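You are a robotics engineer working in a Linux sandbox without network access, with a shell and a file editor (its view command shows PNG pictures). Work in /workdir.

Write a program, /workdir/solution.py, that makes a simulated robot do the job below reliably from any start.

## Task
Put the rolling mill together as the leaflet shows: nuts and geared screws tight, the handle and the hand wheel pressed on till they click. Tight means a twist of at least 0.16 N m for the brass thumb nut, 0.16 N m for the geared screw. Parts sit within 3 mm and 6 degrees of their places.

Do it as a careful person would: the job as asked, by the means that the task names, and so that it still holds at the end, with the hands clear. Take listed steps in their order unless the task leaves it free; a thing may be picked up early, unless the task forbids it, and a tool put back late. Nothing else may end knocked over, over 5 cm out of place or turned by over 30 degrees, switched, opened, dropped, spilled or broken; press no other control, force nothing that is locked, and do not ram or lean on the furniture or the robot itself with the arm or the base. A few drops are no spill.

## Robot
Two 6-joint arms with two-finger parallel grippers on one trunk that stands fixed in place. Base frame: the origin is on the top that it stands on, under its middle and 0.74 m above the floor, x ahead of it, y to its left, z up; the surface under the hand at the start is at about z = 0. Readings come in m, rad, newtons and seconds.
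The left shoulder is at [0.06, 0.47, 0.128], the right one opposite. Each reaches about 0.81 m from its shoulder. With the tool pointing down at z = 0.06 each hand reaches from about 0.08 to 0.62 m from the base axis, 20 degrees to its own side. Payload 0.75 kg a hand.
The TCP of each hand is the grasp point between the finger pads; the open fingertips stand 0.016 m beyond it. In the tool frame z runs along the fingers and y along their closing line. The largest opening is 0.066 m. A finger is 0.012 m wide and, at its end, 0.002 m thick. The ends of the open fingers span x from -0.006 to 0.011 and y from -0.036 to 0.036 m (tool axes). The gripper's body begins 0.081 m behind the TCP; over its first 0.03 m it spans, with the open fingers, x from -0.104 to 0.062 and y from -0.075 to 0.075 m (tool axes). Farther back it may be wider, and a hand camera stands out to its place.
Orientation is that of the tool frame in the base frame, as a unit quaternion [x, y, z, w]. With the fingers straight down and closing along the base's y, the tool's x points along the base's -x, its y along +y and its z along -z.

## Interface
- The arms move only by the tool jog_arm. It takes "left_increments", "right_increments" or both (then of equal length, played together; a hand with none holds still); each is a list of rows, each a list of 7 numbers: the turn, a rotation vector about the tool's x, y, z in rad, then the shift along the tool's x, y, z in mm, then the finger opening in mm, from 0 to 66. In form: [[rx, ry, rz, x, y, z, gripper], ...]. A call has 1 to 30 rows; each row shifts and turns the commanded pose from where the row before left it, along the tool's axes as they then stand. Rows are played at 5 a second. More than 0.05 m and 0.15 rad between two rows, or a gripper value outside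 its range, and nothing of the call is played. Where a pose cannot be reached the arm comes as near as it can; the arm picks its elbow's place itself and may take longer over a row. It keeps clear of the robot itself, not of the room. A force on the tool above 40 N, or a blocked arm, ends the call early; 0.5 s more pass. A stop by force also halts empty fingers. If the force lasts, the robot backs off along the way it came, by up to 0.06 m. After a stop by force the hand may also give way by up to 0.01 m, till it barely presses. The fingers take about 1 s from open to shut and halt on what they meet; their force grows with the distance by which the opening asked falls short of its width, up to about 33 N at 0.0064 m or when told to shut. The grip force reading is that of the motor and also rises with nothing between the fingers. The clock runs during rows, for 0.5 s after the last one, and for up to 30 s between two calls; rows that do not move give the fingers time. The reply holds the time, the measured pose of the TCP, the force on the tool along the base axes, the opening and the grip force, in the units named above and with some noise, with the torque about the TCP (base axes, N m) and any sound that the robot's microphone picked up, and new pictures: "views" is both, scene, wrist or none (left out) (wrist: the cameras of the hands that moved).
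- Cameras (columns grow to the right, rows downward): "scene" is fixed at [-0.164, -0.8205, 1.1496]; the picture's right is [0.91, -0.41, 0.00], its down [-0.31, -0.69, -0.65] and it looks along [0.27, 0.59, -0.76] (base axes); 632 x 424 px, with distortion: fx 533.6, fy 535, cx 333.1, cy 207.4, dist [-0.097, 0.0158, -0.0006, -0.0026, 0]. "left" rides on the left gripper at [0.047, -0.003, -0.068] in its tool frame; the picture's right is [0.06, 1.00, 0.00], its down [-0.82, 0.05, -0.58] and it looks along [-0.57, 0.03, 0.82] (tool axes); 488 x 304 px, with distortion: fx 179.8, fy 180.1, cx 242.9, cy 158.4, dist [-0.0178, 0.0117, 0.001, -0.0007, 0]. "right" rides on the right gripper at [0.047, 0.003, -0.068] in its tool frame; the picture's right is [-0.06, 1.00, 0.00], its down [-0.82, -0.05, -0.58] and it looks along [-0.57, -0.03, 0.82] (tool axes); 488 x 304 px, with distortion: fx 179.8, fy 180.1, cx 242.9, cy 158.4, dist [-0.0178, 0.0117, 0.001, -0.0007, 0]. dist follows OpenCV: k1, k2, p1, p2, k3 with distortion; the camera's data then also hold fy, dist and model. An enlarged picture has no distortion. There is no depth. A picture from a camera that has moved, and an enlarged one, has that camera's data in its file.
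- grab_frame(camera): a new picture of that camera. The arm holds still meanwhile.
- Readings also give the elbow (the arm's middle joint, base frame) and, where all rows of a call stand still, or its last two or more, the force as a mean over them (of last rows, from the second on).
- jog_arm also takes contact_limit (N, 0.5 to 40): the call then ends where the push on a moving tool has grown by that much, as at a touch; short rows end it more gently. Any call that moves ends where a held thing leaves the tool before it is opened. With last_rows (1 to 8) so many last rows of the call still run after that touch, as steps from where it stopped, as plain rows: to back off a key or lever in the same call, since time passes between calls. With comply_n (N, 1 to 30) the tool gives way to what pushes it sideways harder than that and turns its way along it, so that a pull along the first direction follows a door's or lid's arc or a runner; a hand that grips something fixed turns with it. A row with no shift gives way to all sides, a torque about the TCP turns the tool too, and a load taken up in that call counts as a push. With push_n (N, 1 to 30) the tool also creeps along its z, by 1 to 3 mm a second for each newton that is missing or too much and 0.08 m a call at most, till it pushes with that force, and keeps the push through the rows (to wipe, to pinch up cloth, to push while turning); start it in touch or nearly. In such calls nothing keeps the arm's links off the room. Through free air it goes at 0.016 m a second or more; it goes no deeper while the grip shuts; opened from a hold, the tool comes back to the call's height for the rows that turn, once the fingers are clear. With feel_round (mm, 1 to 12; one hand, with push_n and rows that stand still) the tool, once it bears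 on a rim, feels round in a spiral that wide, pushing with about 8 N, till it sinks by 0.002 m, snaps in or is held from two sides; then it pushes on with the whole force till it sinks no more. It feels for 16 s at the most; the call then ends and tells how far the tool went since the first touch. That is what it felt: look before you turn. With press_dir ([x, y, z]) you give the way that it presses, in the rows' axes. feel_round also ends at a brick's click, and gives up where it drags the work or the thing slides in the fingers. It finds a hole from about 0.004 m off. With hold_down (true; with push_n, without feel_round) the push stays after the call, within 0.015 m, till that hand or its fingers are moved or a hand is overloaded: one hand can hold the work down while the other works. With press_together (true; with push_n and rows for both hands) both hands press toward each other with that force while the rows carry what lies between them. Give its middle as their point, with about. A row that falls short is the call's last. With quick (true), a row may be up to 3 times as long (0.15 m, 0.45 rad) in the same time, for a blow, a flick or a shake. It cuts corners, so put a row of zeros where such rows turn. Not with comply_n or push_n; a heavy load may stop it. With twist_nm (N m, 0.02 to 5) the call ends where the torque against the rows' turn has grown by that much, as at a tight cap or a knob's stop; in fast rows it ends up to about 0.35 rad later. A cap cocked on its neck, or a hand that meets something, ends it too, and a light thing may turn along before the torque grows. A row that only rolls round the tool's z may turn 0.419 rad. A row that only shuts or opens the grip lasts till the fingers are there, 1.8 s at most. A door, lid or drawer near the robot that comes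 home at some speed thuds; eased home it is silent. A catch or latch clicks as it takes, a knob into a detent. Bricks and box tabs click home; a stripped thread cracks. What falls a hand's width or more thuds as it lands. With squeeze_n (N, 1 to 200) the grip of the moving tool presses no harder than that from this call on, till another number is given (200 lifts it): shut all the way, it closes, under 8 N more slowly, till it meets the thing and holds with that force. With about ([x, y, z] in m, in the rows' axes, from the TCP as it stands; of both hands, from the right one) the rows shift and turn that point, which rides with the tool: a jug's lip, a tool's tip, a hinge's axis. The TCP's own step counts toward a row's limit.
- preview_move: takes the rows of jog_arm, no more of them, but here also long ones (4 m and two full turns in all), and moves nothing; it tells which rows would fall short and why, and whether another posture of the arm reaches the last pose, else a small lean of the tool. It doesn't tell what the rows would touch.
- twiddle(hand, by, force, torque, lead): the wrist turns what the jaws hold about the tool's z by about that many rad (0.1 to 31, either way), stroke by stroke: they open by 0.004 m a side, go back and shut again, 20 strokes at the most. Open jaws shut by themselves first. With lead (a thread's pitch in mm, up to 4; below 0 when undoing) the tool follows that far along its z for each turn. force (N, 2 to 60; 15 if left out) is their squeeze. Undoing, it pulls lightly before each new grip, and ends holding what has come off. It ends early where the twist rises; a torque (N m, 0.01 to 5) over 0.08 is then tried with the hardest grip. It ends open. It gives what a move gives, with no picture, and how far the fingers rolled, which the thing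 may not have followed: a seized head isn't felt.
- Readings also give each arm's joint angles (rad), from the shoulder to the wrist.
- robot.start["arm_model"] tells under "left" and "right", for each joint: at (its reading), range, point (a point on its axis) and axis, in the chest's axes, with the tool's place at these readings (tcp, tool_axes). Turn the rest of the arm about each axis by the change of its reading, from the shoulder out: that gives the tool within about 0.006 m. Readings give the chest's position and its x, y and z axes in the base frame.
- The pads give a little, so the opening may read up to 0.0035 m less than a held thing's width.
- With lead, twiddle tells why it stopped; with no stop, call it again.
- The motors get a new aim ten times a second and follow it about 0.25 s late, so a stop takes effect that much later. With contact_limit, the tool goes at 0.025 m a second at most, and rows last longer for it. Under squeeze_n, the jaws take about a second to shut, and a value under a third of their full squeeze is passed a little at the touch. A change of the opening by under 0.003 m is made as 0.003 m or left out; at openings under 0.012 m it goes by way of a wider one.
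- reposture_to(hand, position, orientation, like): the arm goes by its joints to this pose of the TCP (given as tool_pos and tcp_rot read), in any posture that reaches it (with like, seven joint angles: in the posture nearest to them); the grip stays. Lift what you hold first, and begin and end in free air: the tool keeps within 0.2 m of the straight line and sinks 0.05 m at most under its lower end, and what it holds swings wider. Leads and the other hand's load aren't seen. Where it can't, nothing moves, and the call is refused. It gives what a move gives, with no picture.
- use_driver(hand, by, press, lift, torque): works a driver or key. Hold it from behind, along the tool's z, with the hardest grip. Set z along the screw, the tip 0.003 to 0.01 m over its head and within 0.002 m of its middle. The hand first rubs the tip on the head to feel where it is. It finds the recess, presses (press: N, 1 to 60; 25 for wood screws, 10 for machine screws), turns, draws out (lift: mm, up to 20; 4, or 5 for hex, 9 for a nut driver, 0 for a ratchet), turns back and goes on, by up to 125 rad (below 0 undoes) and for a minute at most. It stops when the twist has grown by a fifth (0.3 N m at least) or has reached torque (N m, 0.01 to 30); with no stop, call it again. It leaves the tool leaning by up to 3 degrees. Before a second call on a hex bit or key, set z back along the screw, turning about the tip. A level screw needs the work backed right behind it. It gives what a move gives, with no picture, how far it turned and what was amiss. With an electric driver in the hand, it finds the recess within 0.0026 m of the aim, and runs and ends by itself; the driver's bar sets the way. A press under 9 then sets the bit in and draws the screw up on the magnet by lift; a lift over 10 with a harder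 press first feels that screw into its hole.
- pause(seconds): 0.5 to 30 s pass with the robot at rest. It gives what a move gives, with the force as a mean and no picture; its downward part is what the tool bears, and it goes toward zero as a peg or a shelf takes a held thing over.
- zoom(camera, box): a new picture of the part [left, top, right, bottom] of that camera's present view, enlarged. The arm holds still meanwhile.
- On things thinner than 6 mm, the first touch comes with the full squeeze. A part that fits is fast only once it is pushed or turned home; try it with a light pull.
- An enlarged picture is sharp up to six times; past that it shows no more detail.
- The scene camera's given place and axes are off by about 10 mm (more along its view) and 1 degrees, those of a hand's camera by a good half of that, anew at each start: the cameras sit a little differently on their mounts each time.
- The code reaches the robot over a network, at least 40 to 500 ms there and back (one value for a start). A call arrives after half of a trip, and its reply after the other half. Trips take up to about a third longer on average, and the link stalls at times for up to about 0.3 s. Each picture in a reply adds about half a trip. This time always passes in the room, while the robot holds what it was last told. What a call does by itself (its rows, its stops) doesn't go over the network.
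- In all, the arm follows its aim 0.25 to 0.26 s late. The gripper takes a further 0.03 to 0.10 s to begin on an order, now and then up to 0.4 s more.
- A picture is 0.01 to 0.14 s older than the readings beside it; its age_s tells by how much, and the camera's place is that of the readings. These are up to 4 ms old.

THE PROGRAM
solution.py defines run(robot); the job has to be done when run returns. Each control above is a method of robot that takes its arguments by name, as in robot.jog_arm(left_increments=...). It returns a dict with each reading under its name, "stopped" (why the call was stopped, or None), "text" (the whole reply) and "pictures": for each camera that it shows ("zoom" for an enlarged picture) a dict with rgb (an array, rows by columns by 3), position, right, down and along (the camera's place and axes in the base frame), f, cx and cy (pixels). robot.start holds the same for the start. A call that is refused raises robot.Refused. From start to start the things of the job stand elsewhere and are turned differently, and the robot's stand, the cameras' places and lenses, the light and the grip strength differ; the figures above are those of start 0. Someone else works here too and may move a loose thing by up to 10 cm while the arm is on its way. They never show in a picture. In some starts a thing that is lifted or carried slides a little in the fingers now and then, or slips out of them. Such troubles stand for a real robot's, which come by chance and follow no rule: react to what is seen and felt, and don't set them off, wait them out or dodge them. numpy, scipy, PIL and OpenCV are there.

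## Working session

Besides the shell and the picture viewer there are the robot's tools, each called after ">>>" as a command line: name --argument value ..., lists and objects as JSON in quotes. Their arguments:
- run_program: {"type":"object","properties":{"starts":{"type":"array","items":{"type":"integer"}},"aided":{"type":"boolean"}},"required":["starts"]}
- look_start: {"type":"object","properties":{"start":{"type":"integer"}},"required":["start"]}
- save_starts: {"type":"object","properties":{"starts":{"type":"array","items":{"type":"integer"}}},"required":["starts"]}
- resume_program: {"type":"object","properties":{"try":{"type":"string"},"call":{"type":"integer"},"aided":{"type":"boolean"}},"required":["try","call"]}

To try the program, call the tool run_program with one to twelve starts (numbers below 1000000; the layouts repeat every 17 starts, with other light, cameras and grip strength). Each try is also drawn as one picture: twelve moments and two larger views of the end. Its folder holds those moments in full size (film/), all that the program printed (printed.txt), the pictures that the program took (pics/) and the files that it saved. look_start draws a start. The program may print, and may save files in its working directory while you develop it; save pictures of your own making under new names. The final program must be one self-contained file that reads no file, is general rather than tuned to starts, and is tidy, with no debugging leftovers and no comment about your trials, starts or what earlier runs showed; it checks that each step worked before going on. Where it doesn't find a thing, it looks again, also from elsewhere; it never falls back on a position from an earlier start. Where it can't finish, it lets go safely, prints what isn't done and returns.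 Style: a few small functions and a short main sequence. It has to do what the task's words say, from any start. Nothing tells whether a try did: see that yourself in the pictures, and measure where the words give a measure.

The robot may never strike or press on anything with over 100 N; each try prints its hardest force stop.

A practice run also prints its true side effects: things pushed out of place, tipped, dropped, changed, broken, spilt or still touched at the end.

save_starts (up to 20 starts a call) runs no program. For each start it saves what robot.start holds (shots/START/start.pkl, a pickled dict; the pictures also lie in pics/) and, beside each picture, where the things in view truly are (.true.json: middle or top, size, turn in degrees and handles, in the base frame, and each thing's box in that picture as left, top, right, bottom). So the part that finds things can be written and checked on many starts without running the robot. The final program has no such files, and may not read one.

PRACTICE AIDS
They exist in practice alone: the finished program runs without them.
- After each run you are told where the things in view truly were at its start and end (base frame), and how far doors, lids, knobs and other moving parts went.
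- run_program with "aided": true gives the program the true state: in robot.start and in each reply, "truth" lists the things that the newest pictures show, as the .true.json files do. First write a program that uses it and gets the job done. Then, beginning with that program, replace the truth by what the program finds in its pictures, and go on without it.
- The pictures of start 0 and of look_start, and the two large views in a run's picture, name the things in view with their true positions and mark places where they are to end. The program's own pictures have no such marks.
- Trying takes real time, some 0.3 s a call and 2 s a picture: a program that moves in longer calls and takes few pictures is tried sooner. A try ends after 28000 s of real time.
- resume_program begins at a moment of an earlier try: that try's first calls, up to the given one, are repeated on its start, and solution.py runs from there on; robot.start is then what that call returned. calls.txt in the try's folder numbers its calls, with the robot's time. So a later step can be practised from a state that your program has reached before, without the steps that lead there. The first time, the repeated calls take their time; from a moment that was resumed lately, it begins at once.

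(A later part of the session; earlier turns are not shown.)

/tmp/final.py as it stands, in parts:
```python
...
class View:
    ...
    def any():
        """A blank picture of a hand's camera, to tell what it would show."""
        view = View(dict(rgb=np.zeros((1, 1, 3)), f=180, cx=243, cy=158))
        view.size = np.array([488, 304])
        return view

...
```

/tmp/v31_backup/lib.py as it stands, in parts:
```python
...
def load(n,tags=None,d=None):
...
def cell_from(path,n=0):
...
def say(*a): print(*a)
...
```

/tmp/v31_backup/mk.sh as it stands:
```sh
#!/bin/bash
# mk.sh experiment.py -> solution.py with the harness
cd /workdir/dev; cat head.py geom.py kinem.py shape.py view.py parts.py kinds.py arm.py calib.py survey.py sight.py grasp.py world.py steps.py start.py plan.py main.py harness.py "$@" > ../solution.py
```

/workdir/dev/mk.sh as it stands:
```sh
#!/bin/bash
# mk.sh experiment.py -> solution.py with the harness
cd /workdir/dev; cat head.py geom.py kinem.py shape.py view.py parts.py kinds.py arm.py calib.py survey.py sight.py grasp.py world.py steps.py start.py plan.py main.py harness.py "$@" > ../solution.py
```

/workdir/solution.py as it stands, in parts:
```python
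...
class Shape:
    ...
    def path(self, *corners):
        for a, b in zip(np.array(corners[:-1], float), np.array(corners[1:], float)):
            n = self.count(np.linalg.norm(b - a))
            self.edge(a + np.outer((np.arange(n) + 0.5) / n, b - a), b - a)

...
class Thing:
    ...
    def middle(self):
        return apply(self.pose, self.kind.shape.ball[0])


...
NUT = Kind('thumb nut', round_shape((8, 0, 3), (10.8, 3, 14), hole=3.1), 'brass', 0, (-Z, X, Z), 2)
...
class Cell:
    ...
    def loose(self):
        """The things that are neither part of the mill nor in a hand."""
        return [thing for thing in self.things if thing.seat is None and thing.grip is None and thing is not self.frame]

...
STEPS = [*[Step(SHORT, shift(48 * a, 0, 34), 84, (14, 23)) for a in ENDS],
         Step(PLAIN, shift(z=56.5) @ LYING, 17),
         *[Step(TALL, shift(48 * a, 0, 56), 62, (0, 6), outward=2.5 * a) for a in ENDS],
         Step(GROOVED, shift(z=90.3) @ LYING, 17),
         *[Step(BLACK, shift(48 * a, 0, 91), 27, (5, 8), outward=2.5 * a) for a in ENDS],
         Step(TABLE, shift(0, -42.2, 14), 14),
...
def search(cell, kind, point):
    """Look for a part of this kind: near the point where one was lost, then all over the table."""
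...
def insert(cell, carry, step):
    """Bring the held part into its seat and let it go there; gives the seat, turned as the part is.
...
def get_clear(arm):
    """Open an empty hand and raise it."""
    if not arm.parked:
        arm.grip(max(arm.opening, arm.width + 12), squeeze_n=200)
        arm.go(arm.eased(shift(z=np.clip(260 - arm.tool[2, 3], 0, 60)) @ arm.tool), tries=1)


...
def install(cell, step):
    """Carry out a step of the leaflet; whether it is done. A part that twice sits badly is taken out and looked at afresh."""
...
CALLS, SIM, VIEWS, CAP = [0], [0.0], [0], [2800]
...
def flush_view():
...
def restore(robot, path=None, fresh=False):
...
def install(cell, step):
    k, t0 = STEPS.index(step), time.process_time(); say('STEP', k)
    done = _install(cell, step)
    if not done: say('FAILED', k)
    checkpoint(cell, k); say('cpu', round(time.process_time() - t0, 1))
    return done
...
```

```bash
cd /workdir/dev; export OMP_NUM_THREADS=1 OPENBLAS_NUM_THREADS=1; cat > x8.py <<'E'
import traceback
def run(robot):
    try:
        cell = restore(robot, ('031', 13)); CALLS[0] = 504; VIEWS[0] = 164
        cell.arms[1].parked = False; cell.arms[1].opening = 37.6
        nut = [t for t in cell.loose() if t.kind is NUT][0]; cell.things.remove(nut)
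        get_clear(cell.arms[1]); search(cell, NUT, np.array([388., -46, 63]))
        say('RESULT', install(cell, STEPS[14]))
    except Exception:
        say(traceback.format_exc()[-900:])
    flush_view()
E
./mk.sh x8.py; python -c "
import ast;ast.parse(open('/workdir/solution.py').read())"; sed -n 505,513p ../runs/031_start116/calls.txt >/dev/null; python - <<'E'
import sys; sys.path.insert(0,'/workdir/dev')
from lib import *
cell=cell_from('/workdir/runs/031_start116/cp_13.pkl'); print([(t.kind.name,t.middle.round()) for t in cell.loose()])
c=pickle.load(open('/workdir/runs/031_start116/cp_13.pkl','rb')); print(c['calls'],[(a[1],a[2]) for a in c['arms']])
E
```

```text
[('robot', array([ 54.,   0., 130.])), ('wall', array([350., 675., 400.])), ('wall', array([760.,  50., 400.])), ('roller board', array([354., 310.,  16.])), ('parts board', array([ 338., -231.,   15.])), ('leaflet', array([593.,  42., 139.])), ('hand wheel', array([ 252., -322.,   37.])), ('geared screw', array([ 338., -223.,   38.])), ('brass gear', array([ 135., -202.,   15.])), ('geared screw', array([ 422., -291.,   35.])), ('handle', array([ 270., -373.,   13.])), ('thumb nut', array([389., -46.,   7.]))]
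493 [(33.6, False), (33.6, True)]
```

```bash
cd /workdir/dev; sed -i 's/cell.arms\[1\].parked = False;/cell.arms[0].parked = True; cell.arms[1].parked = False;/' x8.py; ./mk.sh x8.py
```

```text
(no output)
```

>>> resume_program --try "031_start116" --call 504

```text
start 116: the program ran to its end; ended at 1175 s after 147 calls; force stops 0; side effects: none; picture: runs/032_start116/film.png
truly, at the start (base frame, m): mill frame middle [0.304, 0.04, 0.073], turned -90.0 degrees; short bronze bearing middle [0.097, 0.267, 0.011], turned 103.0 degrees; tall bronze bearing middle [0.438, 0.424, 0.027], turned 66.0 degrees; black pressure block middle [0.472, 0.19, 0.018], turned 11.0 degrees; short bronze bearing middle [0.416, 0.054, 0.011], turned 75.0 degrees; tall bronze bearing middle [0.154, 0.192, 0.018], turned 127.0 degrees; black pressure block middle [0.191, 0.112, 0.009], turned -60.0 degrees; plain roller middle [0.399, 0.303, 0.032], turned 178.0 degrees; grooved roller middle [0.461, 0.315, 0.032], turned 178.0 degrees; gear guard middle [0.295, 0.416, 0.058], turned -92.0 degrees; feed table middle [0.567, -0.25, 0.033], turned -95.0 degrees; red bridge middle [0.429, -0.175, 0.03], turned -90.0 degrees; mill washer middle [0.278, -0.215, 0.018], turned -90.0 degrees; mill washer middle [0.236, -0.215, 0.018], turned -90.0 degrees; brass gear middle [0.141, -0.201, 0.015], turned 96.0 degrees; brass thumb nut middle [0.181, 0.006, 0.007], turned 53.0 degrees
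truly, at the end (base frame, m): mill frame middle [0.304, 0.04, 0.073], turned -90.0 degrees; short bronze bearing middle [0.304, -0.008, 0.045], turned -90.0 degrees; tall bronze bearing middle [0.304, -0.009, 0.074], turned 90.0 degrees; black pressure block middle [0.304, -0.008, 0.1], turned 90.0 degrees; short bronze bearing middle [0.304, 0.089, 0.045], turned -90.0 degrees; tall bronze bearing middle [0.304, 0.089, 0.074], turned -90.0 degrees; black pressure block middle [0.304, 0.088, 0.1], turned 90.0 degrees; plain roller middle [0.304, 0.034, 0.057], turned -180.0 degrees; grooved roller middle [0.304, 0.045, 0.09], turned -180.0 degrees; gear guard middle [0.303, 0.115, 0.063], turned -90.0 degrees; feed table middle [0.262, 0.04, 0.047], turned -90.0 degrees; red bridge middle [0.303, 0.039, 0.139], turned -90.0 degrees; mill washer middle [0.278, 0.088, 0.129], turned -50.0 degrees; mill washer middle [0.33, -0.008, 0.129], turned -68.0 degrees; brass gear middle [0.141, -0.201, 0.015], turned 96.0 degrees; brass thumb nut middle [0.278, 0.088, 0.137], turned -3.0 degrees
```

```bash
cd /workdir/dev; cut -c1-220 ../runs/032_start116/out.txt
```

```text
[513 916s v167]   identify thumb nut ('thumb nut', 0.72, array([-0.52, -0.26,  1.24]), 177)
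[513 916s v167] search 0 [('thumb nut', [428.0, -46.0, 8.0], 0.72, 177)]
[513 916s v167] PLAN thumb nut [428. -46.   8.] left 5.3 w 21.6 tilt 43 45 drop 0.0 [113.5   38.94  10.79] 
[520 938s v168]   at part 0.66 [-0.1 -0.7  0.7 -0.  -0.1 -0.1] [-3.   2.8  1.5]
[521 939s v168]   gripped 21.0 of 21.6 force 32.8
[523 942s v169]   in hand 0.7 21.0 [ 0.1  1.1  0.2 -0.7 -0.5 -0. ]
[528 955s v170]   set down [-0.8 -1.3 -1.7 -0.3  0.2  0.2] [-0.7 -1.2  7.3]
[530 958s v170] PLAN thumb nut [110.  45.  11.] left 6.1 w 21.6 tilt 45 45 drop 0.0 [140.  75.   0.] 
[533 975s v171]   identify thumb nut ('thumb nut', 0.75, array([-2.27, -2.87,  0.86]), 90)
[536 979s v172]   at part 0.77 [-0.5  0.3  1.3 -0.1 -0.   0.1] [0.1 3.7 1.1]
[537 981s v172]   gripped 21.7 of 21.6 force 32.7
[539 984s v173]   in hand 0.84 21.7 [ 0.3  0.6  0.1  0.1 -1.4 -0. ]
[545 997s v174]   set down [ 1.8 -0.2  3.  -0.1 -0.5  0.4] [-0.6  0.7 13. ]
[547 1000s v174] PLAN thumb nut [140.  75.   7.] right 0.6 w 21.6 tilt 8 8 drop 7.5 direct 
[550 1013s v175]   identify thumb nut ('thumb nut', 0.88, array([-0.25,  0.89,  0.4 ]), 3)
[553 1017s v176]   at part 0.85 [ 0.7 -0.2  1.4 -0.1  0.2 -0.2] [-0.3  0.5  1.3]
[554 1018s v176]   gripped 21.3 of 21.6 force 32.6
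[556 1021s v177]   in hand 0.76 21.3 [ 0.1 -0.3  1.1  0.3 -0.2  0. ]
[560 1028s v179]   look True mill 0.85 [ 0.3  0.4  0.5  0.1 -0.2  0. ] load 0.75 [ 0.   0.2  0.3  0.1 -0.  -0. ] [ 1.12 -0.54 26.65]
[561 1030s v179]   near [ 1.32 -0.84 17.86] 0.26
[562 1032s v179]   sink [-0.11 -0.19  7.32] to 9 [2.  2.4 0.9]
[567 1038s v181]      guesses [(0.65, [0.2, -0.5, -0.7]), (0.35, [0.4, 0.3, 8.5]), (0.37, [0.4, 0.3, 8.6])]
[567 1038s v181]   inspect 0.65 [-0.46 -0.22 -0.75] [-1.5  1.9  0. ]
[571 1052s v182]   over right 0.89 [-1.5 -0.9  0.4  3.1 -0.7 -0. ]
[576 1061s v182]   stroke [ 1.2 -0.7 -1.3] 5.2 False w 21.3 twist 0.03 [-1.39  1.29  2.3 ]
[584 1074s v182]   stroke [ 0.1 -0.   1.9] 10.4 False w 21.3 twist 0.01 [-0.93  0.46 -1.73]
[589 1083s v182]   stroke [-0.6 -0.3  1.5] 15.6 False w 21.3 twist 0.02 [-1.19  0.98 -1.62]
[594 1093s v182]   stroke [-0.8  0.4  0.1] 20.8 False w 21.3 twist 0.01 [-0.81  0.1  -0.97]
[602 1106s v182]   stroke [ 0.2 -0.2  3. ] 25.9 False w 21.3 twist 0.01 [-1.07  0.83 -2.6 ]
[607 1115s v182]   stroke [ 1.1  0.4 -0.6] 31.1 False w 21.3 twist 0.06 [-0.89  1.18 -3.71]
[617 1134s v182]   stroke [ 1.  -1.1 -0.4] 36.3 False w 21.3 twist 0.01 [-1.06  1.72 -2.25]
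[625 1150s v182]    > jog_arm stopped in row 28 (right hand): the torque grew by the amount asked; the commanded pose is now the measured one
[625 1150s v182]   stroke [-0.3  0.7 -1. ] 39.0 True w 21.3 twist -0.08 [-0.66  0.75  2.5 ]
[646 1169s v182]   pulled 0.0 [0.06, 0.14, 0.15, 0.12, 0.13, 0.16, 0.16, 0.15, 0.14, 0.19, 0.2, 0.2, 0.19, 0.25] 21.0
[646 1169s v182]   stroke [1.2 0.6 3.7] 39.4 True w 21.0 twist 0.25 [ 0.04  0.38 -1.65]
[651 1175s v184]      guesses [(0.75, [-0.0, -0.1, -0.0]), (0.74, [-0.4, 0.0, 0.7]), (0.38, [-0.7, -0.7, 9.4]), (0.34, [-1.0, -0.7, 10.1]), (0.33, [-0.9, -0.0, 10.7])]
[651 1175s v184]   inspect 0.75 [-0.12  0.26 -0.03] [ 1.3 -1.  -0. ]
[651 1175s v184] RESULT True
```

```bash
cd /workdir/dev; export OMP_NUM_THREADS=1 OPENBLAS_NUM_THREADS=1; mkdir -p old/v33; cp *.py old/v33/; python final.py; cat final.py; cat dry.py; python - <<'E'
import symtable,builtins,ast
src=open('/workdir/solution.py').read(); t=symtable.symtable(src,'s','exec')
top={s.get_name() for s in t.get_symbols() if s.is_assigned() or s.is_imported() or s.is_namespace()}
def walk(t):
    for s in t.get_symbols():
        if s.is_global() and s.is_referenced() and s.get_name() not in top and not hasattr(builtins,s.get_name()): print('undefined',t.get_name(),s.get_name())
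        if t.get_type()=='function' and s.is_local() and s.is_assigned() and not s.is_referenced() and not s.is_parameter() and s.get_name()!='_' and not any(s.get_name() in [x.get_name() for x in c.get_symbols()] for c in t.get_children()): print('unused',t.get_name(),s.get_name())
    for c in t.get_children(): walk(c)
walk(t); print(len(src.split('\n')))
E
grep -nE "say\(|dbg|dif\(|open\(|pickle|print\(" ../solution.py; head -30 ../solution.py; tail -40 ../solution.py
```

```text
unused arg press_wheel thing
unused run
2458 lines; longest 174
"""final.py [out]: the modules without their debugging lines."""
import re, sys, ast
mods='head geom kinem shape view parts kinds arm calib survey sight grasp world steps start plan main'.split()
text=open('/workdir/dev/doc.py').read()+''.join(open(f'/workdir/dev/{m}.py').read() for m in mods)
text='\n'.join(l for l in text.split('\n') if not re.match(r'\s*say\(',l) and not l.endswith('#dbg'))
text=re.sub(r'\n{4,}','\n\n\n',text).rstrip()+'\n'
text=re.sub(r'\n+(# -{20,})',r'\n\n\n\1',text)
tree=ast.parse(text); assert not re.search(r'\b(say|dif)\(',text)
open(sys.argv[1] if len(sys.argv)>1 else '/workdir/solution.py','w').write(text)
names=[n.id for n in ast.walk(tree) if isinstance(n,ast.Name) and isinstance(n.ctx,ast.Load)]+[n.attr for n in ast.walk(tree) if isinstance(n,ast.Attribute) and isinstance(n.ctx,ast.Load)]
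for n in ast.walk(tree):
    if isinstance(n,(ast.FunctionDef,ast.ClassDef)) and n.name not in names and not n.name.startswith('__'): print('unused',n.name)
    if isinstance(n,ast.FunctionDef):
        used={m.id for m in ast.walk(n) if isinstance(m,ast.Name) and isinstance(m.ctx,ast.Load)}
        for m in ast.walk(n):
            if isinstance(m,ast.Name) and isinstance(m.ctx,ast.Store) and m.id not in used and m.id!='_': print('unused var',n.name,m.id)
        for a in n.args.args:
            if a.arg not in used and a.arg not in ('self',): print('unused arg',n.name,a.arg)
    if isinstance(n,ast.Attribute) and isinstance(n.ctx,ast.Store) and n.attr not in names: print('unused attr',n.attr)
for n in tree.body:
    if isinstance(n,ast.Assign):
        for m in ast.walk(n):
            if isinstance(m,ast.Name) and isinstance(m.ctx,ast.Store) and m.id not in names and m.id!='_': print('unused global',m.id)
print(len(text.split('\n')),'lines; longest',max(map(len,text.split('\n'))))
"""dry.py START [words]: mock run from the saved survey world (no startup)."""
import sys,os,pickle,glob,numpy as np
os.makedirs('/tmp/dry',exist_ok=True); os.chdir('/tmp/dry'); n=os.environ['START']=sys.argv[1]
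sys.path.insert(0,'/workdir/dev'); from mock import Mock
G={}; exec(compile(open('/workdir/solution.py').read(),'solution.py','exec'),G)
G['Arm'].softness=lambda s,q:np.zeros((2,6))
_t=G['_track']; G['_track']=lambda v,k,seen,*a:(lambda r:(seen,r[1],0.8))(_t(v,k,seen,*a))
def rec(view,kinds,b,*a,**k):
    t=G['Thing'](b.kind,b.pose); t.share=.8; return t
G['_recognise']=rec
_p=G['lift']
def lift(cell,carry): M.width=carry.grasp.width; return _p(cell,carry)
G['lift']=lift
W=[G['Thing'](G['KK'][a],b) for a,b,_ in pickle.load(open(f'/workdir/dev/world{n}.pkl','rb'))]
def find_frame(cell): cell.calibration.begin(W[0].pose); return cell.arms[0]
G['find_frame']=find_frame; G['find_fixtures']=lambda *a:(W[1:4],640.); _fp=G['find_parts']
G['find_parts']=lambda *a:W[4:] if len(a[1])>19 else []
G['frame_look']=lambda *a:1.0
M=Mock(G,int(n))
try: G['run'](M)
finally: print('\n'.join(l[:200] for l in open('out.txt').read().split('\n') if any(w in l for w in sys.argv[2:] or ['PLAN','FAIL','MISHAP','no plan'])))
unused blockers back
unused edge_maps way
unused edge_maps clear
unused leaflet_shape up
unused hand_shape x
unused hand_shape y
unused slope back
unused calibrate_camera covariance
unused look_poses hand
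unused level M
unused tilted middle
unused tilted others
unused any_way_up survey
unused any_way_up free
unused facing like
unused facing unlike
unused symmetries middle
unused view_from_best back
unused see_load down
unused see_load slides
unused fit_frame middle
unused fit_frame axis
unused fit_frame tilt
unused frame_look others
unused overview dx
unused overview dy
unused overview heading
unused look_round arm
2458
2455:        print('Stopped:', trouble)
2457:    print('Not done: ' + ', '.join(step.kind.name for step in steps) if steps else 'The rolling mill is put together.')
"""Put the rolling mill together.

The arms' joint errors and the places of the hand cameras are calibrated on the fingers and on the mill's frame. The parts
are found by fitting edge models of them to pictures from above. For each step of the leaflet a part is then taken, measured
in the fingers, put into its seat and looked at there; nuts and screws are turned till the twist is felt, the handle and the
hand wheel are pressed till they click. Lengths are in millimetres."""

import contextlib
import functools
import itertools

import cv2
import numpy as np
from scipy.spatial import ConvexHull
from scipy.spatial.transform import Rotation


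# ---------------------------------------------------------------- poses (4 x 4 matrices, millimetres)

X, Y, Z = np.eye(3)


def pose(at=(0, 0, 0), turn=None):
    T = np.eye(4)
    T[:3, 3] = at
    if turn is not None:
        T[:3, :3] = turn
    return T


            seat = bring(cell, step, carry, target)
            if seat is None:
                continue
            rest = 0 if step.kind is WHEEL and cell.clicked else step.rest
            if not inspect(cell, step, thing, seat, rest):
                stuck, thing.sure, misfits = thing, True, misfits + 1
                continue
            done = not rest or fasten(cell, step, thing, seat)
        except Mishap:
            carry.grasp.discourage()
            lost = recover(cell, cell.busy, thing)
            continue
        thing.seat = seat
        cell.place_mill(cell.frame.pose)
        cell.rebuild_mill()
        return done
    return False


def wind_up(cell):
    """Lay down whatever is still held and take both hands out of the way."""
    for arm in sorted(cell.arms, key=lambda each: each.parked):
        with contextlib.suppress(Mishap):
            if arm.held:
                lay_aside(cell, arm)
        with contextlib.suppress(Mishap):
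            get_clear(arm)
            cell.park(arm)


def run(robot):
    cell, steps = Cell(robot), list(STEPS)
    try:
        start_up(cell)
        while steps and install(cell, steps[0]):
            del steps[0]
    except Exception as trouble:
        print('Stopped:', trouble)
    wind_up(cell)
    print('Not done: ' + ', '.join(step.kind.name for step in steps) if steps else 'The rolling mill is put together.')
```

>>> run_program --starts '[119,120,121,122,123,124,125,126,127,128]'

```text
start 119: the program ran to its end; ended at 1897 s after 916 calls; force stops 0; side effects: none; picture: runs/033_start119/film.png
truly, at the start (base frame, m): mill frame middle [0.279, 0.048, 0.073], turned -95.0 degrees; short bronze bearing middle [0.15, 0.169, 0.011], turned 75.0 degrees; tall bronze bearing middle [0.424, -0.039, 0.018], turned -80.0 degrees; black pressure block middle [0.143, 0.228, 0.009], turned -108.0 degrees; short bronze bearing middle [0.189, 0.521, 0.011], turned 24.0 degrees; tall bronze bearing middle [0.406, 0.105, 0.018], turned 41.0 degrees; black pressure block middle [0.522, 0.302, 0.009], turned 99.0 degrees; plain roller middle [0.383, 0.304, 0.032], turned -180.0 degrees; grooved roller middle [0.445, 0.317, 0.032], turned -180.0 degrees; gear guard middle [0.276, 0.413, 0.058], turned -90.0 degrees; feed table middle [0.374, -0.431, 0.033], turned -95.0 degrees; red bridge middle [0.432, -0.157, 0.03], turned -90.0 degrees; mill washer middle [0.281, -0.197, 0.018], turned -90.0 degrees; mill washer middle [0.239, -0.198, 0.018], turned -90.0 degrees; brass gear middle [0.142, -0.237, 0.015], turned 160.0 degrees; brass thumb nut middle [0.276, -0.239, 0.016], turned -83.0 degrees
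truly, at the end (base frame, m): mill frame middle [0.279, 0.048, 0.073], turned -95.0 degrees; tall bronze bearing middle [0.275, 0.0, 0.074], turned -95.0 degrees; tall bronze bearing middle [0.284, 0.097, 0.074], turned 85.0 degrees; black pressure block middle [0.275, 0.0, 0.1], turned 85.0 degrees; plain roller middle [0.279, 0.043, 0.057], turned -5.0 degrees; grooved roller middle [0.28, 0.054, 0.09], turned 175.0 degrees; gear guard middle [0.286, 0.122, 0.063], turned -95.0 degrees; feed table middle [0.237, 0.051, 0.047], turned 85.0 degrees; red bridge middle [0.28, 0.049, 0.139], turned -95.0 degrees; brass gear middle [0.28, 0.049, 0.165], turned 148.0 degrees; geared screw middle [0.276, 0.001, 0.136], turned 45.0 degrees; brass thumb nut middle [0.257, 0.098, 0.137], turned -15.0 degrees; geared screw middle [0.284, 0.097, 0.136], turned 116.0 degrees; black tee handle middle [0.28, 0.049, 0.183], turned 86.0 degrees; hand wheel middle [0.272, -0.031, 0.057], turned -5.0 degrees; roller board middle [0.341, 0.31, 0.017], turned -90.0 degrees
The rolling mill is put together.

start 120: the program ran to its end; ended at 1605 s after 875 calls; force stops 0; side effects: none; picture: runs/033_start120/film.png
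truly, at the start (base frame, m): mill frame middle [0.303, 0.03, 0.073], turned -89.0 degrees; short bronze bearing middle [0.403, 0.079, 0.011], turned -36.0 degrees; tall bronze bearing middle [0.441, 0.156, 0.018], turned -98.0 degrees; black pressure block middle [0.323, 0.254, 0.018], turned 6.0 degrees; short bronze bearing middle [0.122, 0.153, 0.011], turned -12.0 degrees; tall bronze bearing middle [0.277, 0.285, 0.027], turned -13.0 degrees; black pressure block middle [0.135, 0.049, 0.009], turned 132.0 degrees; plain roller middle [0.378, 0.309, 0.032], turned 178.0 degrees; grooved roller middle [0.441, 0.319, 0.032], turned 178.0 degrees; gear guard middle [0.277, 0.423, 0.058], turned -93.0 degrees; feed table middle [0.503, -0.416, 0.033], turned 72.0 degrees; red bridge middle [0.429, -0.175, 0.03], turned -90.0 degrees; mill washer middle [0.278, -0.215, 0.018], turned -90.0 degrees; mill washer middle [0.236, -0.215, 0.018], turned -90.0 degrees; brass gear middle [0.282, -0.411, 0.015], turned -88.0 degrees; brass thumb nut middle [0.191, -0.014, 0.007], turned 31.0 degrees
truly, at the end (base frame, m): mill frame middle [0.303, 0.03, 0.073], turned -89.0 degrees; short bronze bearing middle [0.302, 0.079, 0.045], turned -89.0 degrees; tall bronze bearing middle [0.302, 0.079, 0.074], turned -89.0 degrees; black pressure block middle [0.304, -0.018, 0.1], turned 90.0 degrees; short bronze bearing middle [0.304, -0.018, 0.045], turned 91.0 degrees; tall bronze bearing middle [0.303, -0.018, 0.074], turned 91.0 degrees; plain roller middle [0.303, 0.025, 0.057], turned -179.0 degrees; grooved roller middle [0.302, 0.038, 0.09], turned -179.0 degrees; gear guard middle [0.302, 0.104, 0.063], turned -89.0 degrees; feed table middle [0.261, 0.029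, 0.047], turned -88.0 degrees; red bridge middle [0.303, 0.03, 0.139], turned -89.0 degrees; brass gear middle [0.302, 0.03, 0.165], turned -30.0 degrees; brass thumb nut middle [0.276, 0.077, 0.137], turned 14.0 degrees; geared screw middle [0.301, 0.078, 0.136], turned 111.0 degrees; geared screw middle [0.304, -0.018, 0.136], turned 141.0 degrees; black tee handle middle [0.302, 0.03, 0.183], turned 92.0 degrees
The rolling mill is put together.

start 121: the program ran to its end; ended at 1711 s after 883 calls; force stops 0; side effects: none; picture: runs/033_start121/film.png
truly, at the start (base frame, m): mill frame middle [0.291, 0.032, 0.073], turned -89.0 degrees; short bronze bearing middle [0.151, 0.048, 0.011], turned -105.0 degrees; tall bronze bearing middle [0.16, 0.169, 0.018], turned -37.0 degrees; black pressure block middle [0.376, 0.521, 0.009], turned -8.0 degrees; short bronze bearing middle [0.533, 0.325, 0.011], turned -140.0 degrees; tall bronze bearing middle [0.403, -0.01, 0.018], turned 78.0 degrees; black pressure block middle [0.419, 0.116, 0.009], turned -140.0 degrees; plain roller middle [0.386, 0.318, 0.032], turned -178.0 degrees; grooved roller middle [0.448, 0.333, 0.032], turned -178.0 degrees; gear guard middle [0.277, 0.424, 0.058], turned -88.0 degrees; feed table middle [0.555, -0.349, 0.033], turned 37.0 degrees; red bridge middle [0.42, -0.165, 0.03], turned -88.0 degrees; mill washer middle [0.27, -0.21, 0.018], turned -88.0 degrees; brass thumb nut middle [0.444, 0.05, 0.007], turned -102.0 degrees; geared screw middle [0.185, -0.017, 0.026], turned 179.0 degrees; brass thumb nut middle [0.35, -0.393, 0.007], turned 92.0 degrees
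truly, at the end (base frame, m): mill frame middle [0.291, 0.032, 0.073], turned -89.0 degrees; tall bronze bearing middle [0.292, -0.017, 0.074], turned 91.0 degrees; black pressure block middle [0.292, -0.017, 0.1], turned -89.0 degrees; short bronze bearing middle [0.291, -0.016, 0.045], turned -89.0 degrees; tall bronze bearing middle [0.29, 0.08, 0.074], turned 91.0 degrees; black pressure block middle [0.29, 0.08, 0.1], turned -89.0 degrees; plain roller middle [0.291, 0.026, 0.057], turned -179.0 degrees; grooved roller middle [0.291, 0.037, 0.09], turned -179.0 degrees; gear guard middle [0.289, 0.106, 0.063], turned -89.0 degrees; feed table middle [0.249, 0.03, 0.047], turned -89.0 degrees; red bridge middle [0.291, 0.032, 0.139], turned -89.0 degrees; brass gear middle [0.291, 0.032, 0.165], turned -62.0 degrees; brass thumb nut middle [0.264, 0.079, 0.137], turned -97.0 degrees; geared screw middle [0.29, 0.08, 0.136], turned -99.0 degrees; geared screw middle [0.292, -0.016, 0.136], turned 148.0 degrees; black tee handle middle [0.291, 0.032, 0.183], turned 89.0 degrees
The rolling mill is put together.

start 122: the program ran to its end; ended at 1770 s after 956 calls; force stops 0; side effects: none; picture: runs/033_start122/film.png
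truly, at the start (base frame, m): mill frame middle [0.304, 0.04, 0.073], turned -90.0 degrees; short bronze bearing middle [0.143, 0.056, 0.011], turned -2.0 degrees; tall bronze bearing middle [0.603, 0.382, 0.018], turned -173.0 degrees; black pressure block middle [0.199, 0.338, 0.015], turned -84.0 degrees; short bronze bearing middle [0.168, -0.026, 0.011], turned -30.0 degrees; tall bronze bearing middle [0.39, 0.464, 0.015], turned -85.0 degrees; black pressure block middle [0.47, 0.032, 0.009], turned 51.0 degrees; plain roller middle [0.377, 0.285, 0.032], turned 180.0 degrees; grooved roller middle [0.439, 0.297, 0.032], turned 180.0 degrees; gear guard middle [0.271, 0.395, 0.058], turned -90.0 degrees; feed table middle [0.421, -0.289, 0.042], turned 83.0 degrees; red bridge middle [0.429, -0.175, 0.03], turned -90.0 degrees; mill washer middle [0.278, -0.215, 0.018], turned -90.0 degrees; mill washer middle [0.236, -0.215, 0.018], turned -90.0 degrees; brass gear middle [0.243, -0.141, 0.024], turned -46.0 degrees; brass thumb nut middle [0.133, -0.36, 0.007], turned -71.0 degrees
truly, at the end (base frame, m): mill frame middle [0.304, 0.04, 0.073], turned -90.0 degrees; tall bronze bearing middle [0.304, -0.008, 0.074], turned -90.0 degrees; black pressure block middle [0.304, -0.008, 0.1], turned 89.0 degrees; tall bronze bearing middle [0.304, 0.089, 0.074], turned -90.0 degrees; black pressure block middle [0.304, 0.089, 0.1], turned 90.0 degrees; plain roller middle [0.304, 0.035, 0.057], turned 179.0 degrees; grooved roller middle [0.304, 0.048, 0.09], turned 180.0 degrees; gear guard middle [0.304, 0.115, 0.063], turned -90.0 degrees; feed table middle [0.262, 0.04, 0.047], turned -90.0 degrees; red bridge middle [0.303, 0.04, 0.139], turned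 -90.0 degrees; mill washer middle [0.278, 0.087, 0.129], turned -49.0 degrees; mill washer middle [0.33, -0.008, 0.129], turned -59.0 degrees; brass gear middle [0.304, 0.04, 0.165], turned -52.0 degrees; geared screw middle [0.303, -0.008, 0.136], turned 37.0 degrees; brass thumb nut middle [0.278, 0.088, 0.137], turned 104.0 degrees; geared screw middle [0.303, 0.088, 0.136], turned 131.0 degrees
The rolling mill is put together.

start 123: the program ran to its end; ended at 1647 s after 921 calls; force stops 0; side effects: none; picture: runs/033_start123/film.png
truly, at the start (base frame, m): mill frame middle [0.318, -0.011, 0.073], turned -87.0 degrees; short bronze bearing middle [0.189, 0.006, 0.011], turned 175.0 degrees; tall bronze bearing middle [0.523, 0.285, 0.018], turned -22.0 degrees; black pressure block middle [0.461, 0.074, 0.009], turned -126.0 degrees; short bronze bearing middle [0.438, -0.02, 0.011], turned -103.0 degrees; tall bronze bearing middle [0.106, 0.028, 0.018], turned 87.0 degrees; black pressure block middle [0.202, 0.48, 0.009], turned 161.0 degrees; plain roller middle [0.383, 0.254, 0.032], turned -180.0 degrees; grooved roller middle [0.445, 0.267, 0.032], turned -180.0 degrees; gear guard middle [0.276, 0.363, 0.058], turned -90.0 degrees; feed table middle [0.578, -0.306, 0.033], turned 28.0 degrees; red bridge middle [0.429, -0.225, 0.03], turned -90.0 degrees; mill washer middle [0.278, -0.265, 0.018], turned -90.0 degrees; mill washer middle [0.236, -0.265, 0.018], turned -90.0 degrees; brass gear middle [0.12, -0.233, 0.015], turned 7.0 degrees; brass thumb nut middle [0.426, -0.099, 0.007], turned 145.0 degrees
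truly, at the end (base frame, m): mill frame middle [0.318, -0.011, 0.073], turned -87.0 degrees; short bronze bearing middle [0.316, 0.038, 0.045], turned 93.0 degrees; tall bronze bearing middle [0.321, -0.059, 0.074], turned 94.0 degrees; black pressure block middle [0.315, 0.037, 0.1], turned -87.0 degrees; short bronze bearing middle [0.322, -0.059, 0.045], turned -87.0 degrees; black pressure block middle [0.321, -0.058, 0.1], turned 93.0 degrees; plain roller middle [0.319, -0.016, 0.057], turned 3.0 degrees; grooved roller middle [0.318, -0.004, 0.09], turned -177.0 degrees; gear guard middle [0.314, 0.063, 0.063], turned -86.0 degrees; feed table middle [0.277, -0.014, 0.047], turned -86.0 degrees; red bridge middle [0.318, -0.011, 0.139], turned -87.0 degrees; mill washer middle [0.29, 0.035, 0.129], turned -56.0 degrees; mill washer middle [0.347, -0.057, 0.129], turned -55.0 degrees; brass gear middle [0.318, -0.011, 0.165], turned -17.0 degrees; brass thumb nut middle [0.289, 0.036, 0.137], turned 130.0 degrees; geared screw middle [0.321, -0.059, 0.136], turned 166.0 degrees
The rolling mill is put together.

start 124: the program ran to its end; ended at 2108 s after 1103 calls; force stops 0; side effects: none; picture: runs/033_start124/film.png
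truly, at the start (base frame, m): mill frame middle [0.302, 0.031, 0.073], turned -94.0 degrees; short bronze bearing middle [0.431, 0.111, 0.011], turned 52.0 degrees; tall bronze bearing middle [0.294, 0.348, 0.027], turned 1.0 degrees; black pressure block middle [0.095, 0.248, 0.009], turned 1.0 degrees; short bronze bearing middle [0.215, 0.513, 0.011], turned 12.0 degrees; tall bronze bearing middle [0.347, 0.167, 0.023], turned 9.0 degrees; black pressure block middle [0.172, 0.131, 0.009], turned -99.0 degrees; plain roller middle [0.383, 0.304, 0.032], turned -180.0 degrees; grooved roller middle [0.445, 0.317, 0.032], turned -180.0 degrees; gear guard middle [0.276, 0.413, 0.058], turned -90.0 degrees; feed table middle [0.228, -0.381, 0.023], turned -105.0 degrees; red bridge middle [0.429, -0.175, 0.03], turned -90.0 degrees; mill washer middle [0.278, -0.215, 0.018], turned -90.0 degrees; mill washer middle [0.236, -0.215, 0.018], turned -90.0 degrees; brass gear middle [0.256, -0.41, 0.015], turned -58.0 degrees; brass thumb nut middle [0.149, 0.035, 0.007], turned -129.0 degrees
truly, at the end (base frame, m): mill frame middle [0.302, 0.031, 0.073], turned -94.0 degrees; short bronze bearing middle [0.305, 0.079, 0.045], turned -94.0 degrees; tall bronze bearing middle [0.299, -0.017, 0.074], turned -94.0 degrees; black pressure block middle [0.299, -0.017, 0.1], turned 86.0 degrees; short bronze bearing middle [0.299, -0.018, 0.045], turned -94.0 degrees; tall bronze bearing middle [0.305, 0.079, 0.074], turned 86.0 degrees; plain roller middle [0.301, 0.025, 0.057], turned -4.0 degrees; grooved roller middle [0.302, 0.036, 0.09], turned 176.0 degrees; gear guard middle [0.307, 0.105, 0.063], turned -94.0 degrees; feed table middle [0.26, 0.034, 0.047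], turned -94.0 degrees; red bridge middle [0.302, 0.03, 0.139], turned -94.0 degrees; brass gear middle [0.303, 0.031, 0.165], turned -17.0 degrees; brass thumb nut middle [0.279, 0.081, 0.137], turned -116.0 degrees; geared screw middle [0.299, -0.017, 0.136], turned 52.0 degrees; geared screw middle [0.305, 0.078, 0.136], turned 127.0 degrees; black tee handle middle [0.303, 0.031, 0.183], turned 87.0 degrees
The rolling mill is put together.

start 125: the program ran to its end; ended at 1913 s after 902 calls; force stops 0; side effects: none; picture: runs/033_start125/film.png
truly, at the start (base frame, m): mill frame middle [0.295, 0.039, 0.073], turned -64.0 degrees; short bronze bearing middle [0.324, 0.526, 0.011], turned 91.0 degrees; tall bronze bearing middle [0.399, 0.462, 0.023], turned -39.0 degrees; black pressure block middle [0.034, 0.139, 0.009], turned 157.0 degrees; short bronze bearing middle [0.192, 0.488, 0.011], turned -158.0 degrees; tall bronze bearing middle [0.296, 0.272, 0.027], turned 120.0 degrees; black pressure block middle [0.537, 0.33, 0.009], turned 87.0 degrees; plain roller middle [0.383, 0.304, 0.032], turned -180.0 degrees; grooved roller middle [0.445, 0.317, 0.032], turned -180.0 degrees; gear guard middle [0.276, 0.413, 0.058], turned -90.0 degrees; feed table middle [0.335, -0.421, 0.033], turned -170.0 degrees; red bridge middle [0.429, -0.175, 0.03], turned -90.0 degrees; mill washer middle [0.278, -0.215, 0.018], turned -90.0 degrees; mill washer middle [0.236, -0.215, 0.018], turned -90.0 degrees; brass gear middle [0.141, -0.334, 0.015], turned 125.0 degrees; brass thumb nut middle [0.444, 0.104, 0.007], turned 68.0 degrees
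truly, at the end (base frame, m): mill frame middle [0.295, 0.039, 0.073], turned -64.0 degrees; short bronze bearing middle [0.316, -0.005, 0.045], turned 115.0 degrees; tall bronze bearing middle [0.316, -0.005, 0.074], turned -64.0 degrees; tall bronze bearing middle [0.274, 0.082, 0.074], turned -64.0 degrees; black pressure block middle [0.316, -0.005, 0.1], turned 115.0 degrees; plain roller middle [0.298, 0.034, 0.057], turned -155.0 degrees; grooved roller middle [0.292, 0.046, 0.09], turned -154.0 degrees; gear guard middle [0.263, 0.106, 0.063], turned -64.0 degrees; feed table middle [0.258, 0.02, 0.047], turned 116.0 degrees; red bridge middle [0.296, 0.039, 0.139], turned -64.0 degrees; brass gear middle [0.296, 0.039, 0.165], turned -7.0 degrees; brass thumb nut middle [0.251, 0.07, 0.137], turned 16.0 degrees; geared screw middle [0.317, -0.005, 0.136], turned 114.0 degrees; geared screw middle [0.275, 0.082, 0.136], turned 113.0 degrees; black tee handle middle [0.296, 0.039, 0.183], turned 117.0 degrees; hand wheel middle [0.329, -0.034, 0.057], turned 25.0 degrees
The rolling mill is put together.

start 126: the program ran to its end; ended at 1684 s after 954 calls; force stops 0; side effects: none; picture: runs/033_start126/film.png
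truly, at the start (base frame, m): mill frame middle [0.304, 0.04, 0.073], turned -90.0 degrees; short bronze bearing middle [0.52, 0.322, 0.011], turned 150.0 degrees; tall bronze bearing middle [0.168, -0.023, 0.018], turned 37.0 degrees; black pressure block middle [0.221, 0.317, 0.018], turned -5.0 degrees; short bronze bearing middle [0.109, 0.132, 0.011], turned -130.0 degrees; tall bronze bearing middle [0.452, 0.103, 0.018], turned 3.0 degrees; black pressure block middle [0.283, 0.532, 0.009], turned -10.0 degrees; plain roller middle [0.381, 0.29, 0.032], turned 180.0 degrees; grooved roller middle [0.443, 0.302, 0.032], turned 180.0 degrees; gear guard middle [0.275, 0.4, 0.058], turned -90.0 degrees; feed table middle [0.412, -0.44, 0.033], turned -172.0 degrees; red bridge middle [0.429, -0.175, 0.03], turned -90.0 degrees; mill washer middle [0.278, -0.215, 0.018], turned -90.0 degrees; brass gear middle [0.253, -0.403, 0.015], turned 86.0 degrees; brass thumb nut middle [0.092, -0.225, 0.007], turned -140.0 degrees; geared screw middle [0.486, -0.321, 0.026], turned 85.0 degrees
truly, at the end (base frame, m): mill frame middle [0.304, 0.04, 0.073], turned -90.0 degrees; short bronze bearing middle [0.304, -0.008, 0.045], turned 90.0 degrees; tall bronze bearing middle [0.303, -0.008, 0.074], turned -90.0 degrees; black pressure block middle [0.304, 0.089, 0.1], turned 90.0 degrees; tall bronze bearing middle [0.304, 0.089, 0.074], turned 90.0 degrees; black pressure block middle [0.304, -0.008, 0.1], turned -91.0 degrees; plain roller middle [0.304, 0.035, 0.057], turned 179.0 degrees; grooved roller middle [0.304, 0.048, 0.09], turned 180.0 degrees; gear guard middle [0.304, 0.114, 0.063], turned -90.0 degrees; feed table middle [0.262, 0.04, 0.047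], turned 90.0 degrees; red bridge middle [0.303, 0.04, 0.139], turned -90.0 degrees; mill washer middle [0.278, 0.088, 0.129], turned -51.0 degrees; geared screw middle [0.303, 0.088, 0.136], turned 131.0 degrees; black tee handle middle [0.303, 0.04, 0.183], turned 90.0 degrees; hand wheel middle [0.303, -0.04, 0.057], turned -1.0 degrees; roller board middle [0.341, 0.297, 0.017], turned -90.0 degrees
The rolling mill is put together.

start 127: the program ran to its end; ended at 1856 s after 858 calls; force stops 0; side effects: none; picture: runs/033_start127/film.png
truly, at the start (base frame, m): mill frame middle [0.3, 0.004, 0.073], turned -88.0 degrees; short bronze bearing middle [0.27, 0.144, 0.02], turned -57.0 degrees; tall bronze bearing middle [0.461, 0.127, 0.027], turned 91.0 degrees; black pressure block middle [0.129, 0.173, 0.009], turned 84.0 degrees; short bronze bearing middle [0.167, 0.344, 0.011], turned -170.0 degrees; tall bronze bearing middle [0.521, 0.304, 0.018], turned 62.0 degrees; black pressure block middle [0.273, 0.272, 0.018], turned 16.0 degrees; plain roller middle [0.383, 0.254, 0.032], turned -180.0 degrees; grooved roller middle [0.445, 0.267, 0.032], turned -180.0 degrees; gear guard middle [0.276, 0.363, 0.058], turned -90.0 degrees; feed table middle [0.122, -0.334, 0.033], turned -141.0 degrees; red bridge middle [0.542, -0.309, 0.021], turned 113.0 degrees; mill washer middle [0.278, -0.265, 0.018], turned -90.0 degrees; mill washer middle [0.236, -0.265, 0.018], turned -90.0 degrees; brass gear middle [0.45, -0.122, 0.02], turned -125.0 degrees; brass thumb nut middle [0.396, -0.362, 0.016], turned -112.0 degrees
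truly, at the end (base frame, m): mill frame middle [0.3, 0.004, 0.073], turned -88.0 degrees; short bronze bearing middle [0.298, 0.052, 0.045], turned -88.0 degrees; tall bronze bearing middle [0.298, 0.052, 0.074], turned 92.0 degrees; short bronze bearing middle [0.301, -0.044, 0.045], turned 92.0 degrees; tall bronze bearing middle [0.302, -0.044, 0.074], turned 92.0 degrees; black pressure block middle [0.302, -0.044, 0.1], turned -88.0 degrees; plain roller middle [0.3, -0.001, 0.057], turned -178.0 degrees; grooved roller middle [0.3, 0.01, 0.09], turned -178.0 degrees; gear guard middle [0.297, 0.078, 0.063], turned -88.0 degrees; feed table middle [0.258, 0.002, 0.047], turned -88.0 degrees; red bridge middle [0.3, 0.004, 0.139], turned 92.0 degrees; brass gear middle [0.3, 0.004, 0.165], turned -149.0 degrees; brass thumb nut middle [0.327, -0.043, 0.137], turned -153.0 degrees; geared screw middle [0.298, 0.052, 0.136], turned 96.0 degrees; brass thumb nut middle [0.272, 0.051, 0.137], turned 166.0 degrees; geared screw middle [0.301, -0.044, 0.136], turned 129.0 degrees
The rolling mill is put together.

start 128: the program ran to its end; ended at 1663 s after 921 calls; force stops 0; side effects: none; picture: runs/033_start128/film.png
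truly, at the start (base frame, m): mill frame middle [0.311, 0.047, 0.073], turned -90.0 degrees; short bronze bearing middle [0.193, -0.018, 0.011], turned 145.0 degrees; tall bronze bearing middle [0.425, 0.429, 0.027], turned 73.0 degrees; black pressure block middle [0.412, 0.076, 0.009], turned 130.0 degrees; short bronze bearing middle [0.205, 0.125, 0.011], turned 173.0 degrees; tall bronze bearing middle [0.422, 0.0, 0.018], turned 84.0 degrees; black pressure block middle [0.277, 0.529, 0.009], turned -3.0 degrees; plain roller middle [0.383, 0.304, 0.032], turned -180.0 degrees; grooved roller middle [0.445, 0.317, 0.032], turned -180.0 degrees; gear guard middle [0.276, 0.413, 0.058], turned -90.0 degrees; feed table middle [0.576, -0.252, 0.033], turned -31.0 degrees; red bridge middle [0.429, -0.175, 0.03], turned -90.0 degrees; mill washer middle [0.278, -0.215, 0.018], turned -90.0 degrees; mill washer middle [0.236, -0.215, 0.018], turned -90.0 degrees; brass gear middle [0.521, -0.325, 0.015], turned 177.0 degrees; brass thumb nut middle [0.412, -0.054, 0.007], turned -43.0 degrees
truly, at the end (base frame, m): mill frame middle [0.311, 0.047, 0.073], turned -90.0 degrees; short bronze bearing middle [0.311, -0.002, 0.045], turned 90.0 degrees; tall bronze bearing middle [0.311, -0.002, 0.074], turned 90.0 degrees; black pressure block middle [0.311, 0.095, 0.1], turned 90.0 degrees; tall bronze bearing middle [0.312, 0.095, 0.074], turned 90.0 degrees; black pressure block middle [0.311, -0.001, 0.1], turned -91.0 degrees; plain roller middle [0.311, 0.041, 0.057], turned 179.0 degrees; grooved roller middle [0.311, 0.054, 0.09], turned -1.0 degrees; gear guard middle [0.311, 0.122, 0.063], turned -90.0 degrees; feed table middle [0.269, 0.046, 0.047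], turned -90.0 degrees; red bridge middle [0.311, 0.046, 0.139], turned -90.0 degrees; mill washer middle [0.286, 0.095, 0.129], turned -48.0 degrees; brass gear middle [0.311, 0.047, 0.165], turned -141.0 degrees; brass thumb nut middle [0.285, 0.095, 0.137], turned -53.0 degrees; geared screw middle [0.311, 0.094, 0.136], turned 49.0 degrees; brass thumb nut middle [0.337, -0.001, 0.137], turned 101.0 degrees
The rolling mill is put together.
```

```bash
cd /workdir/runs; ls 033_start119 033_start119/film | head -40; cat 033_start119/printed.txt | cut -c1-300; tail -3 033_start119/calls.txt; cmp 033_start119/solution.py ../solution.py && echo same; for d in 033_*; do echo $d $(ls $d/pics/*.png | wc -l); done
```

```text
033_start119:
calls.txt
film
film.png
pics
printed.txt
solution.py

033_start119/film:
00_0s.png
01_46s.png
02_100s.png
03_148s.png
04_277s.png
05_440s.png
06_678s.png
07_890s.png
08_1101s.png
09_1288s.png
10_1590s.png
11_1897s.png
The rolling mill is put together.
914 1890.9 s jog_arm
915 1895.1 s jog_arm
916 1896.7 s jog_arm
same
033_start119 233
033_start120 219
033_start121 227
033_start122 238
033_start123 231
033_start124 257
033_start125 232
033_start126 232
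033_start127 223
033_start128 224
```

View /workdir/runs/033_start124/film.png

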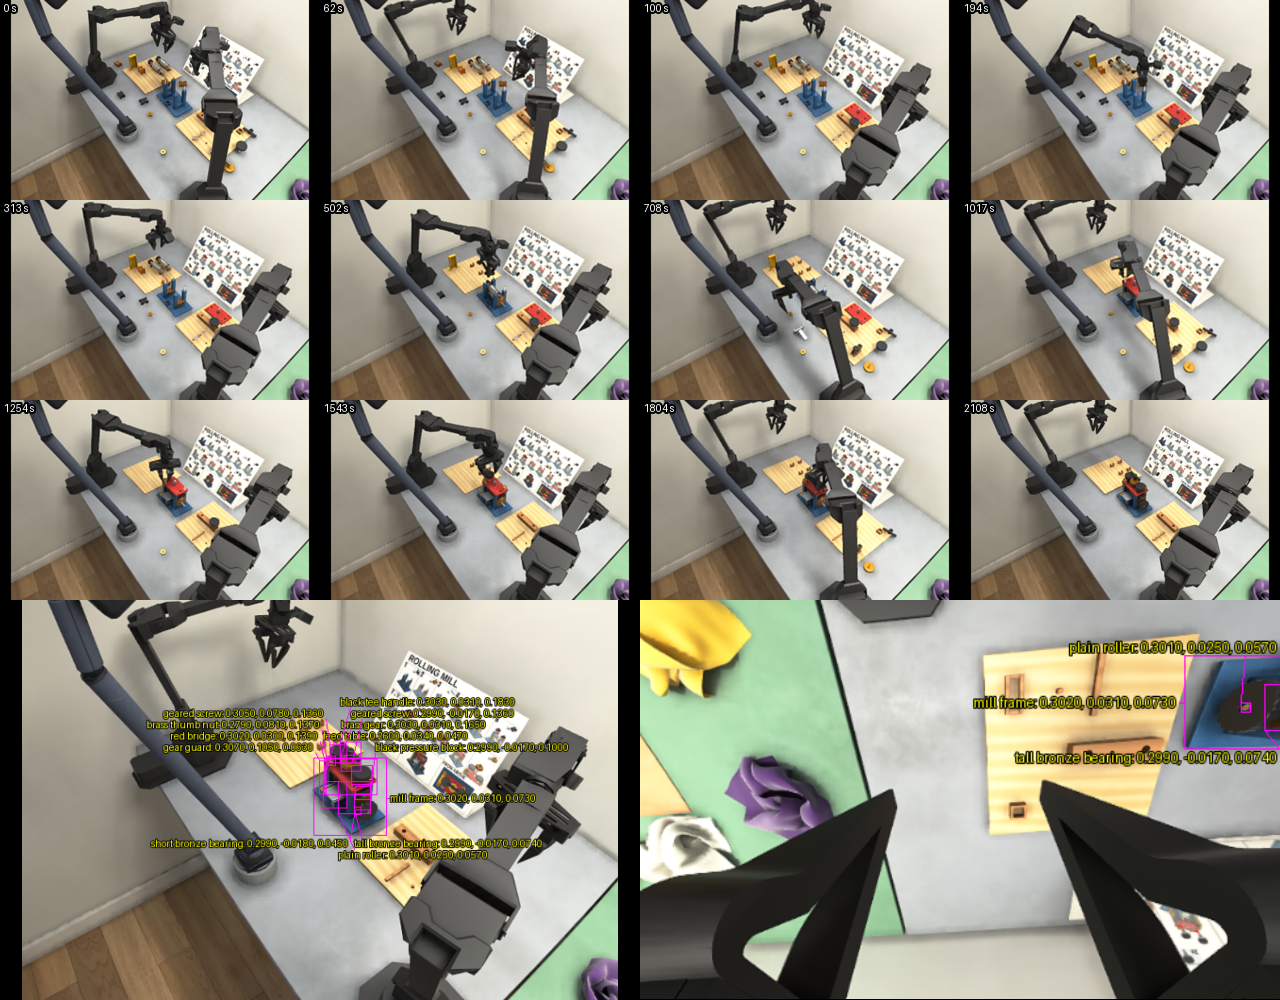

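```bash
cd /workdir/runs; ls 033_start119/pics | tail -4; python - <<'E'
import cv2,glob,numpy as np
rows=[]
for d in sorted(glob.glob('033_*')):
    P=sorted(glob.glob(d+'/pics/*.png'),key=lambda f:int(f.split('/')[-1].split('_')[0]))
    end=cv2.imread(sorted(glob.glob(d+'/film/*.png'))[-1]); h,w=end.shape[:2]
    crop=end[int(.27*h):int(.8*h),int(.3*w):int(.87*w)]
    ims=[cv2.resize(x,(400,250),interpolation=cv2.INTER_CUBIC) for x in (cv2.imread(P[-2]),crop)]
    r=np.hstack(ims); cv2.putText(r,d[-3:],(4,18),0,.7,(255,0,255),2); rows.append(r)
cv2.imwrite('/workdir/pics/ends.png',np.vstack([np.hstack(rows[i:i+2]) for i in range(0,10,2)]))
E
```

```text
976_zoom.json
976_zoom.png
977_zoom.json
977_zoom.png
```

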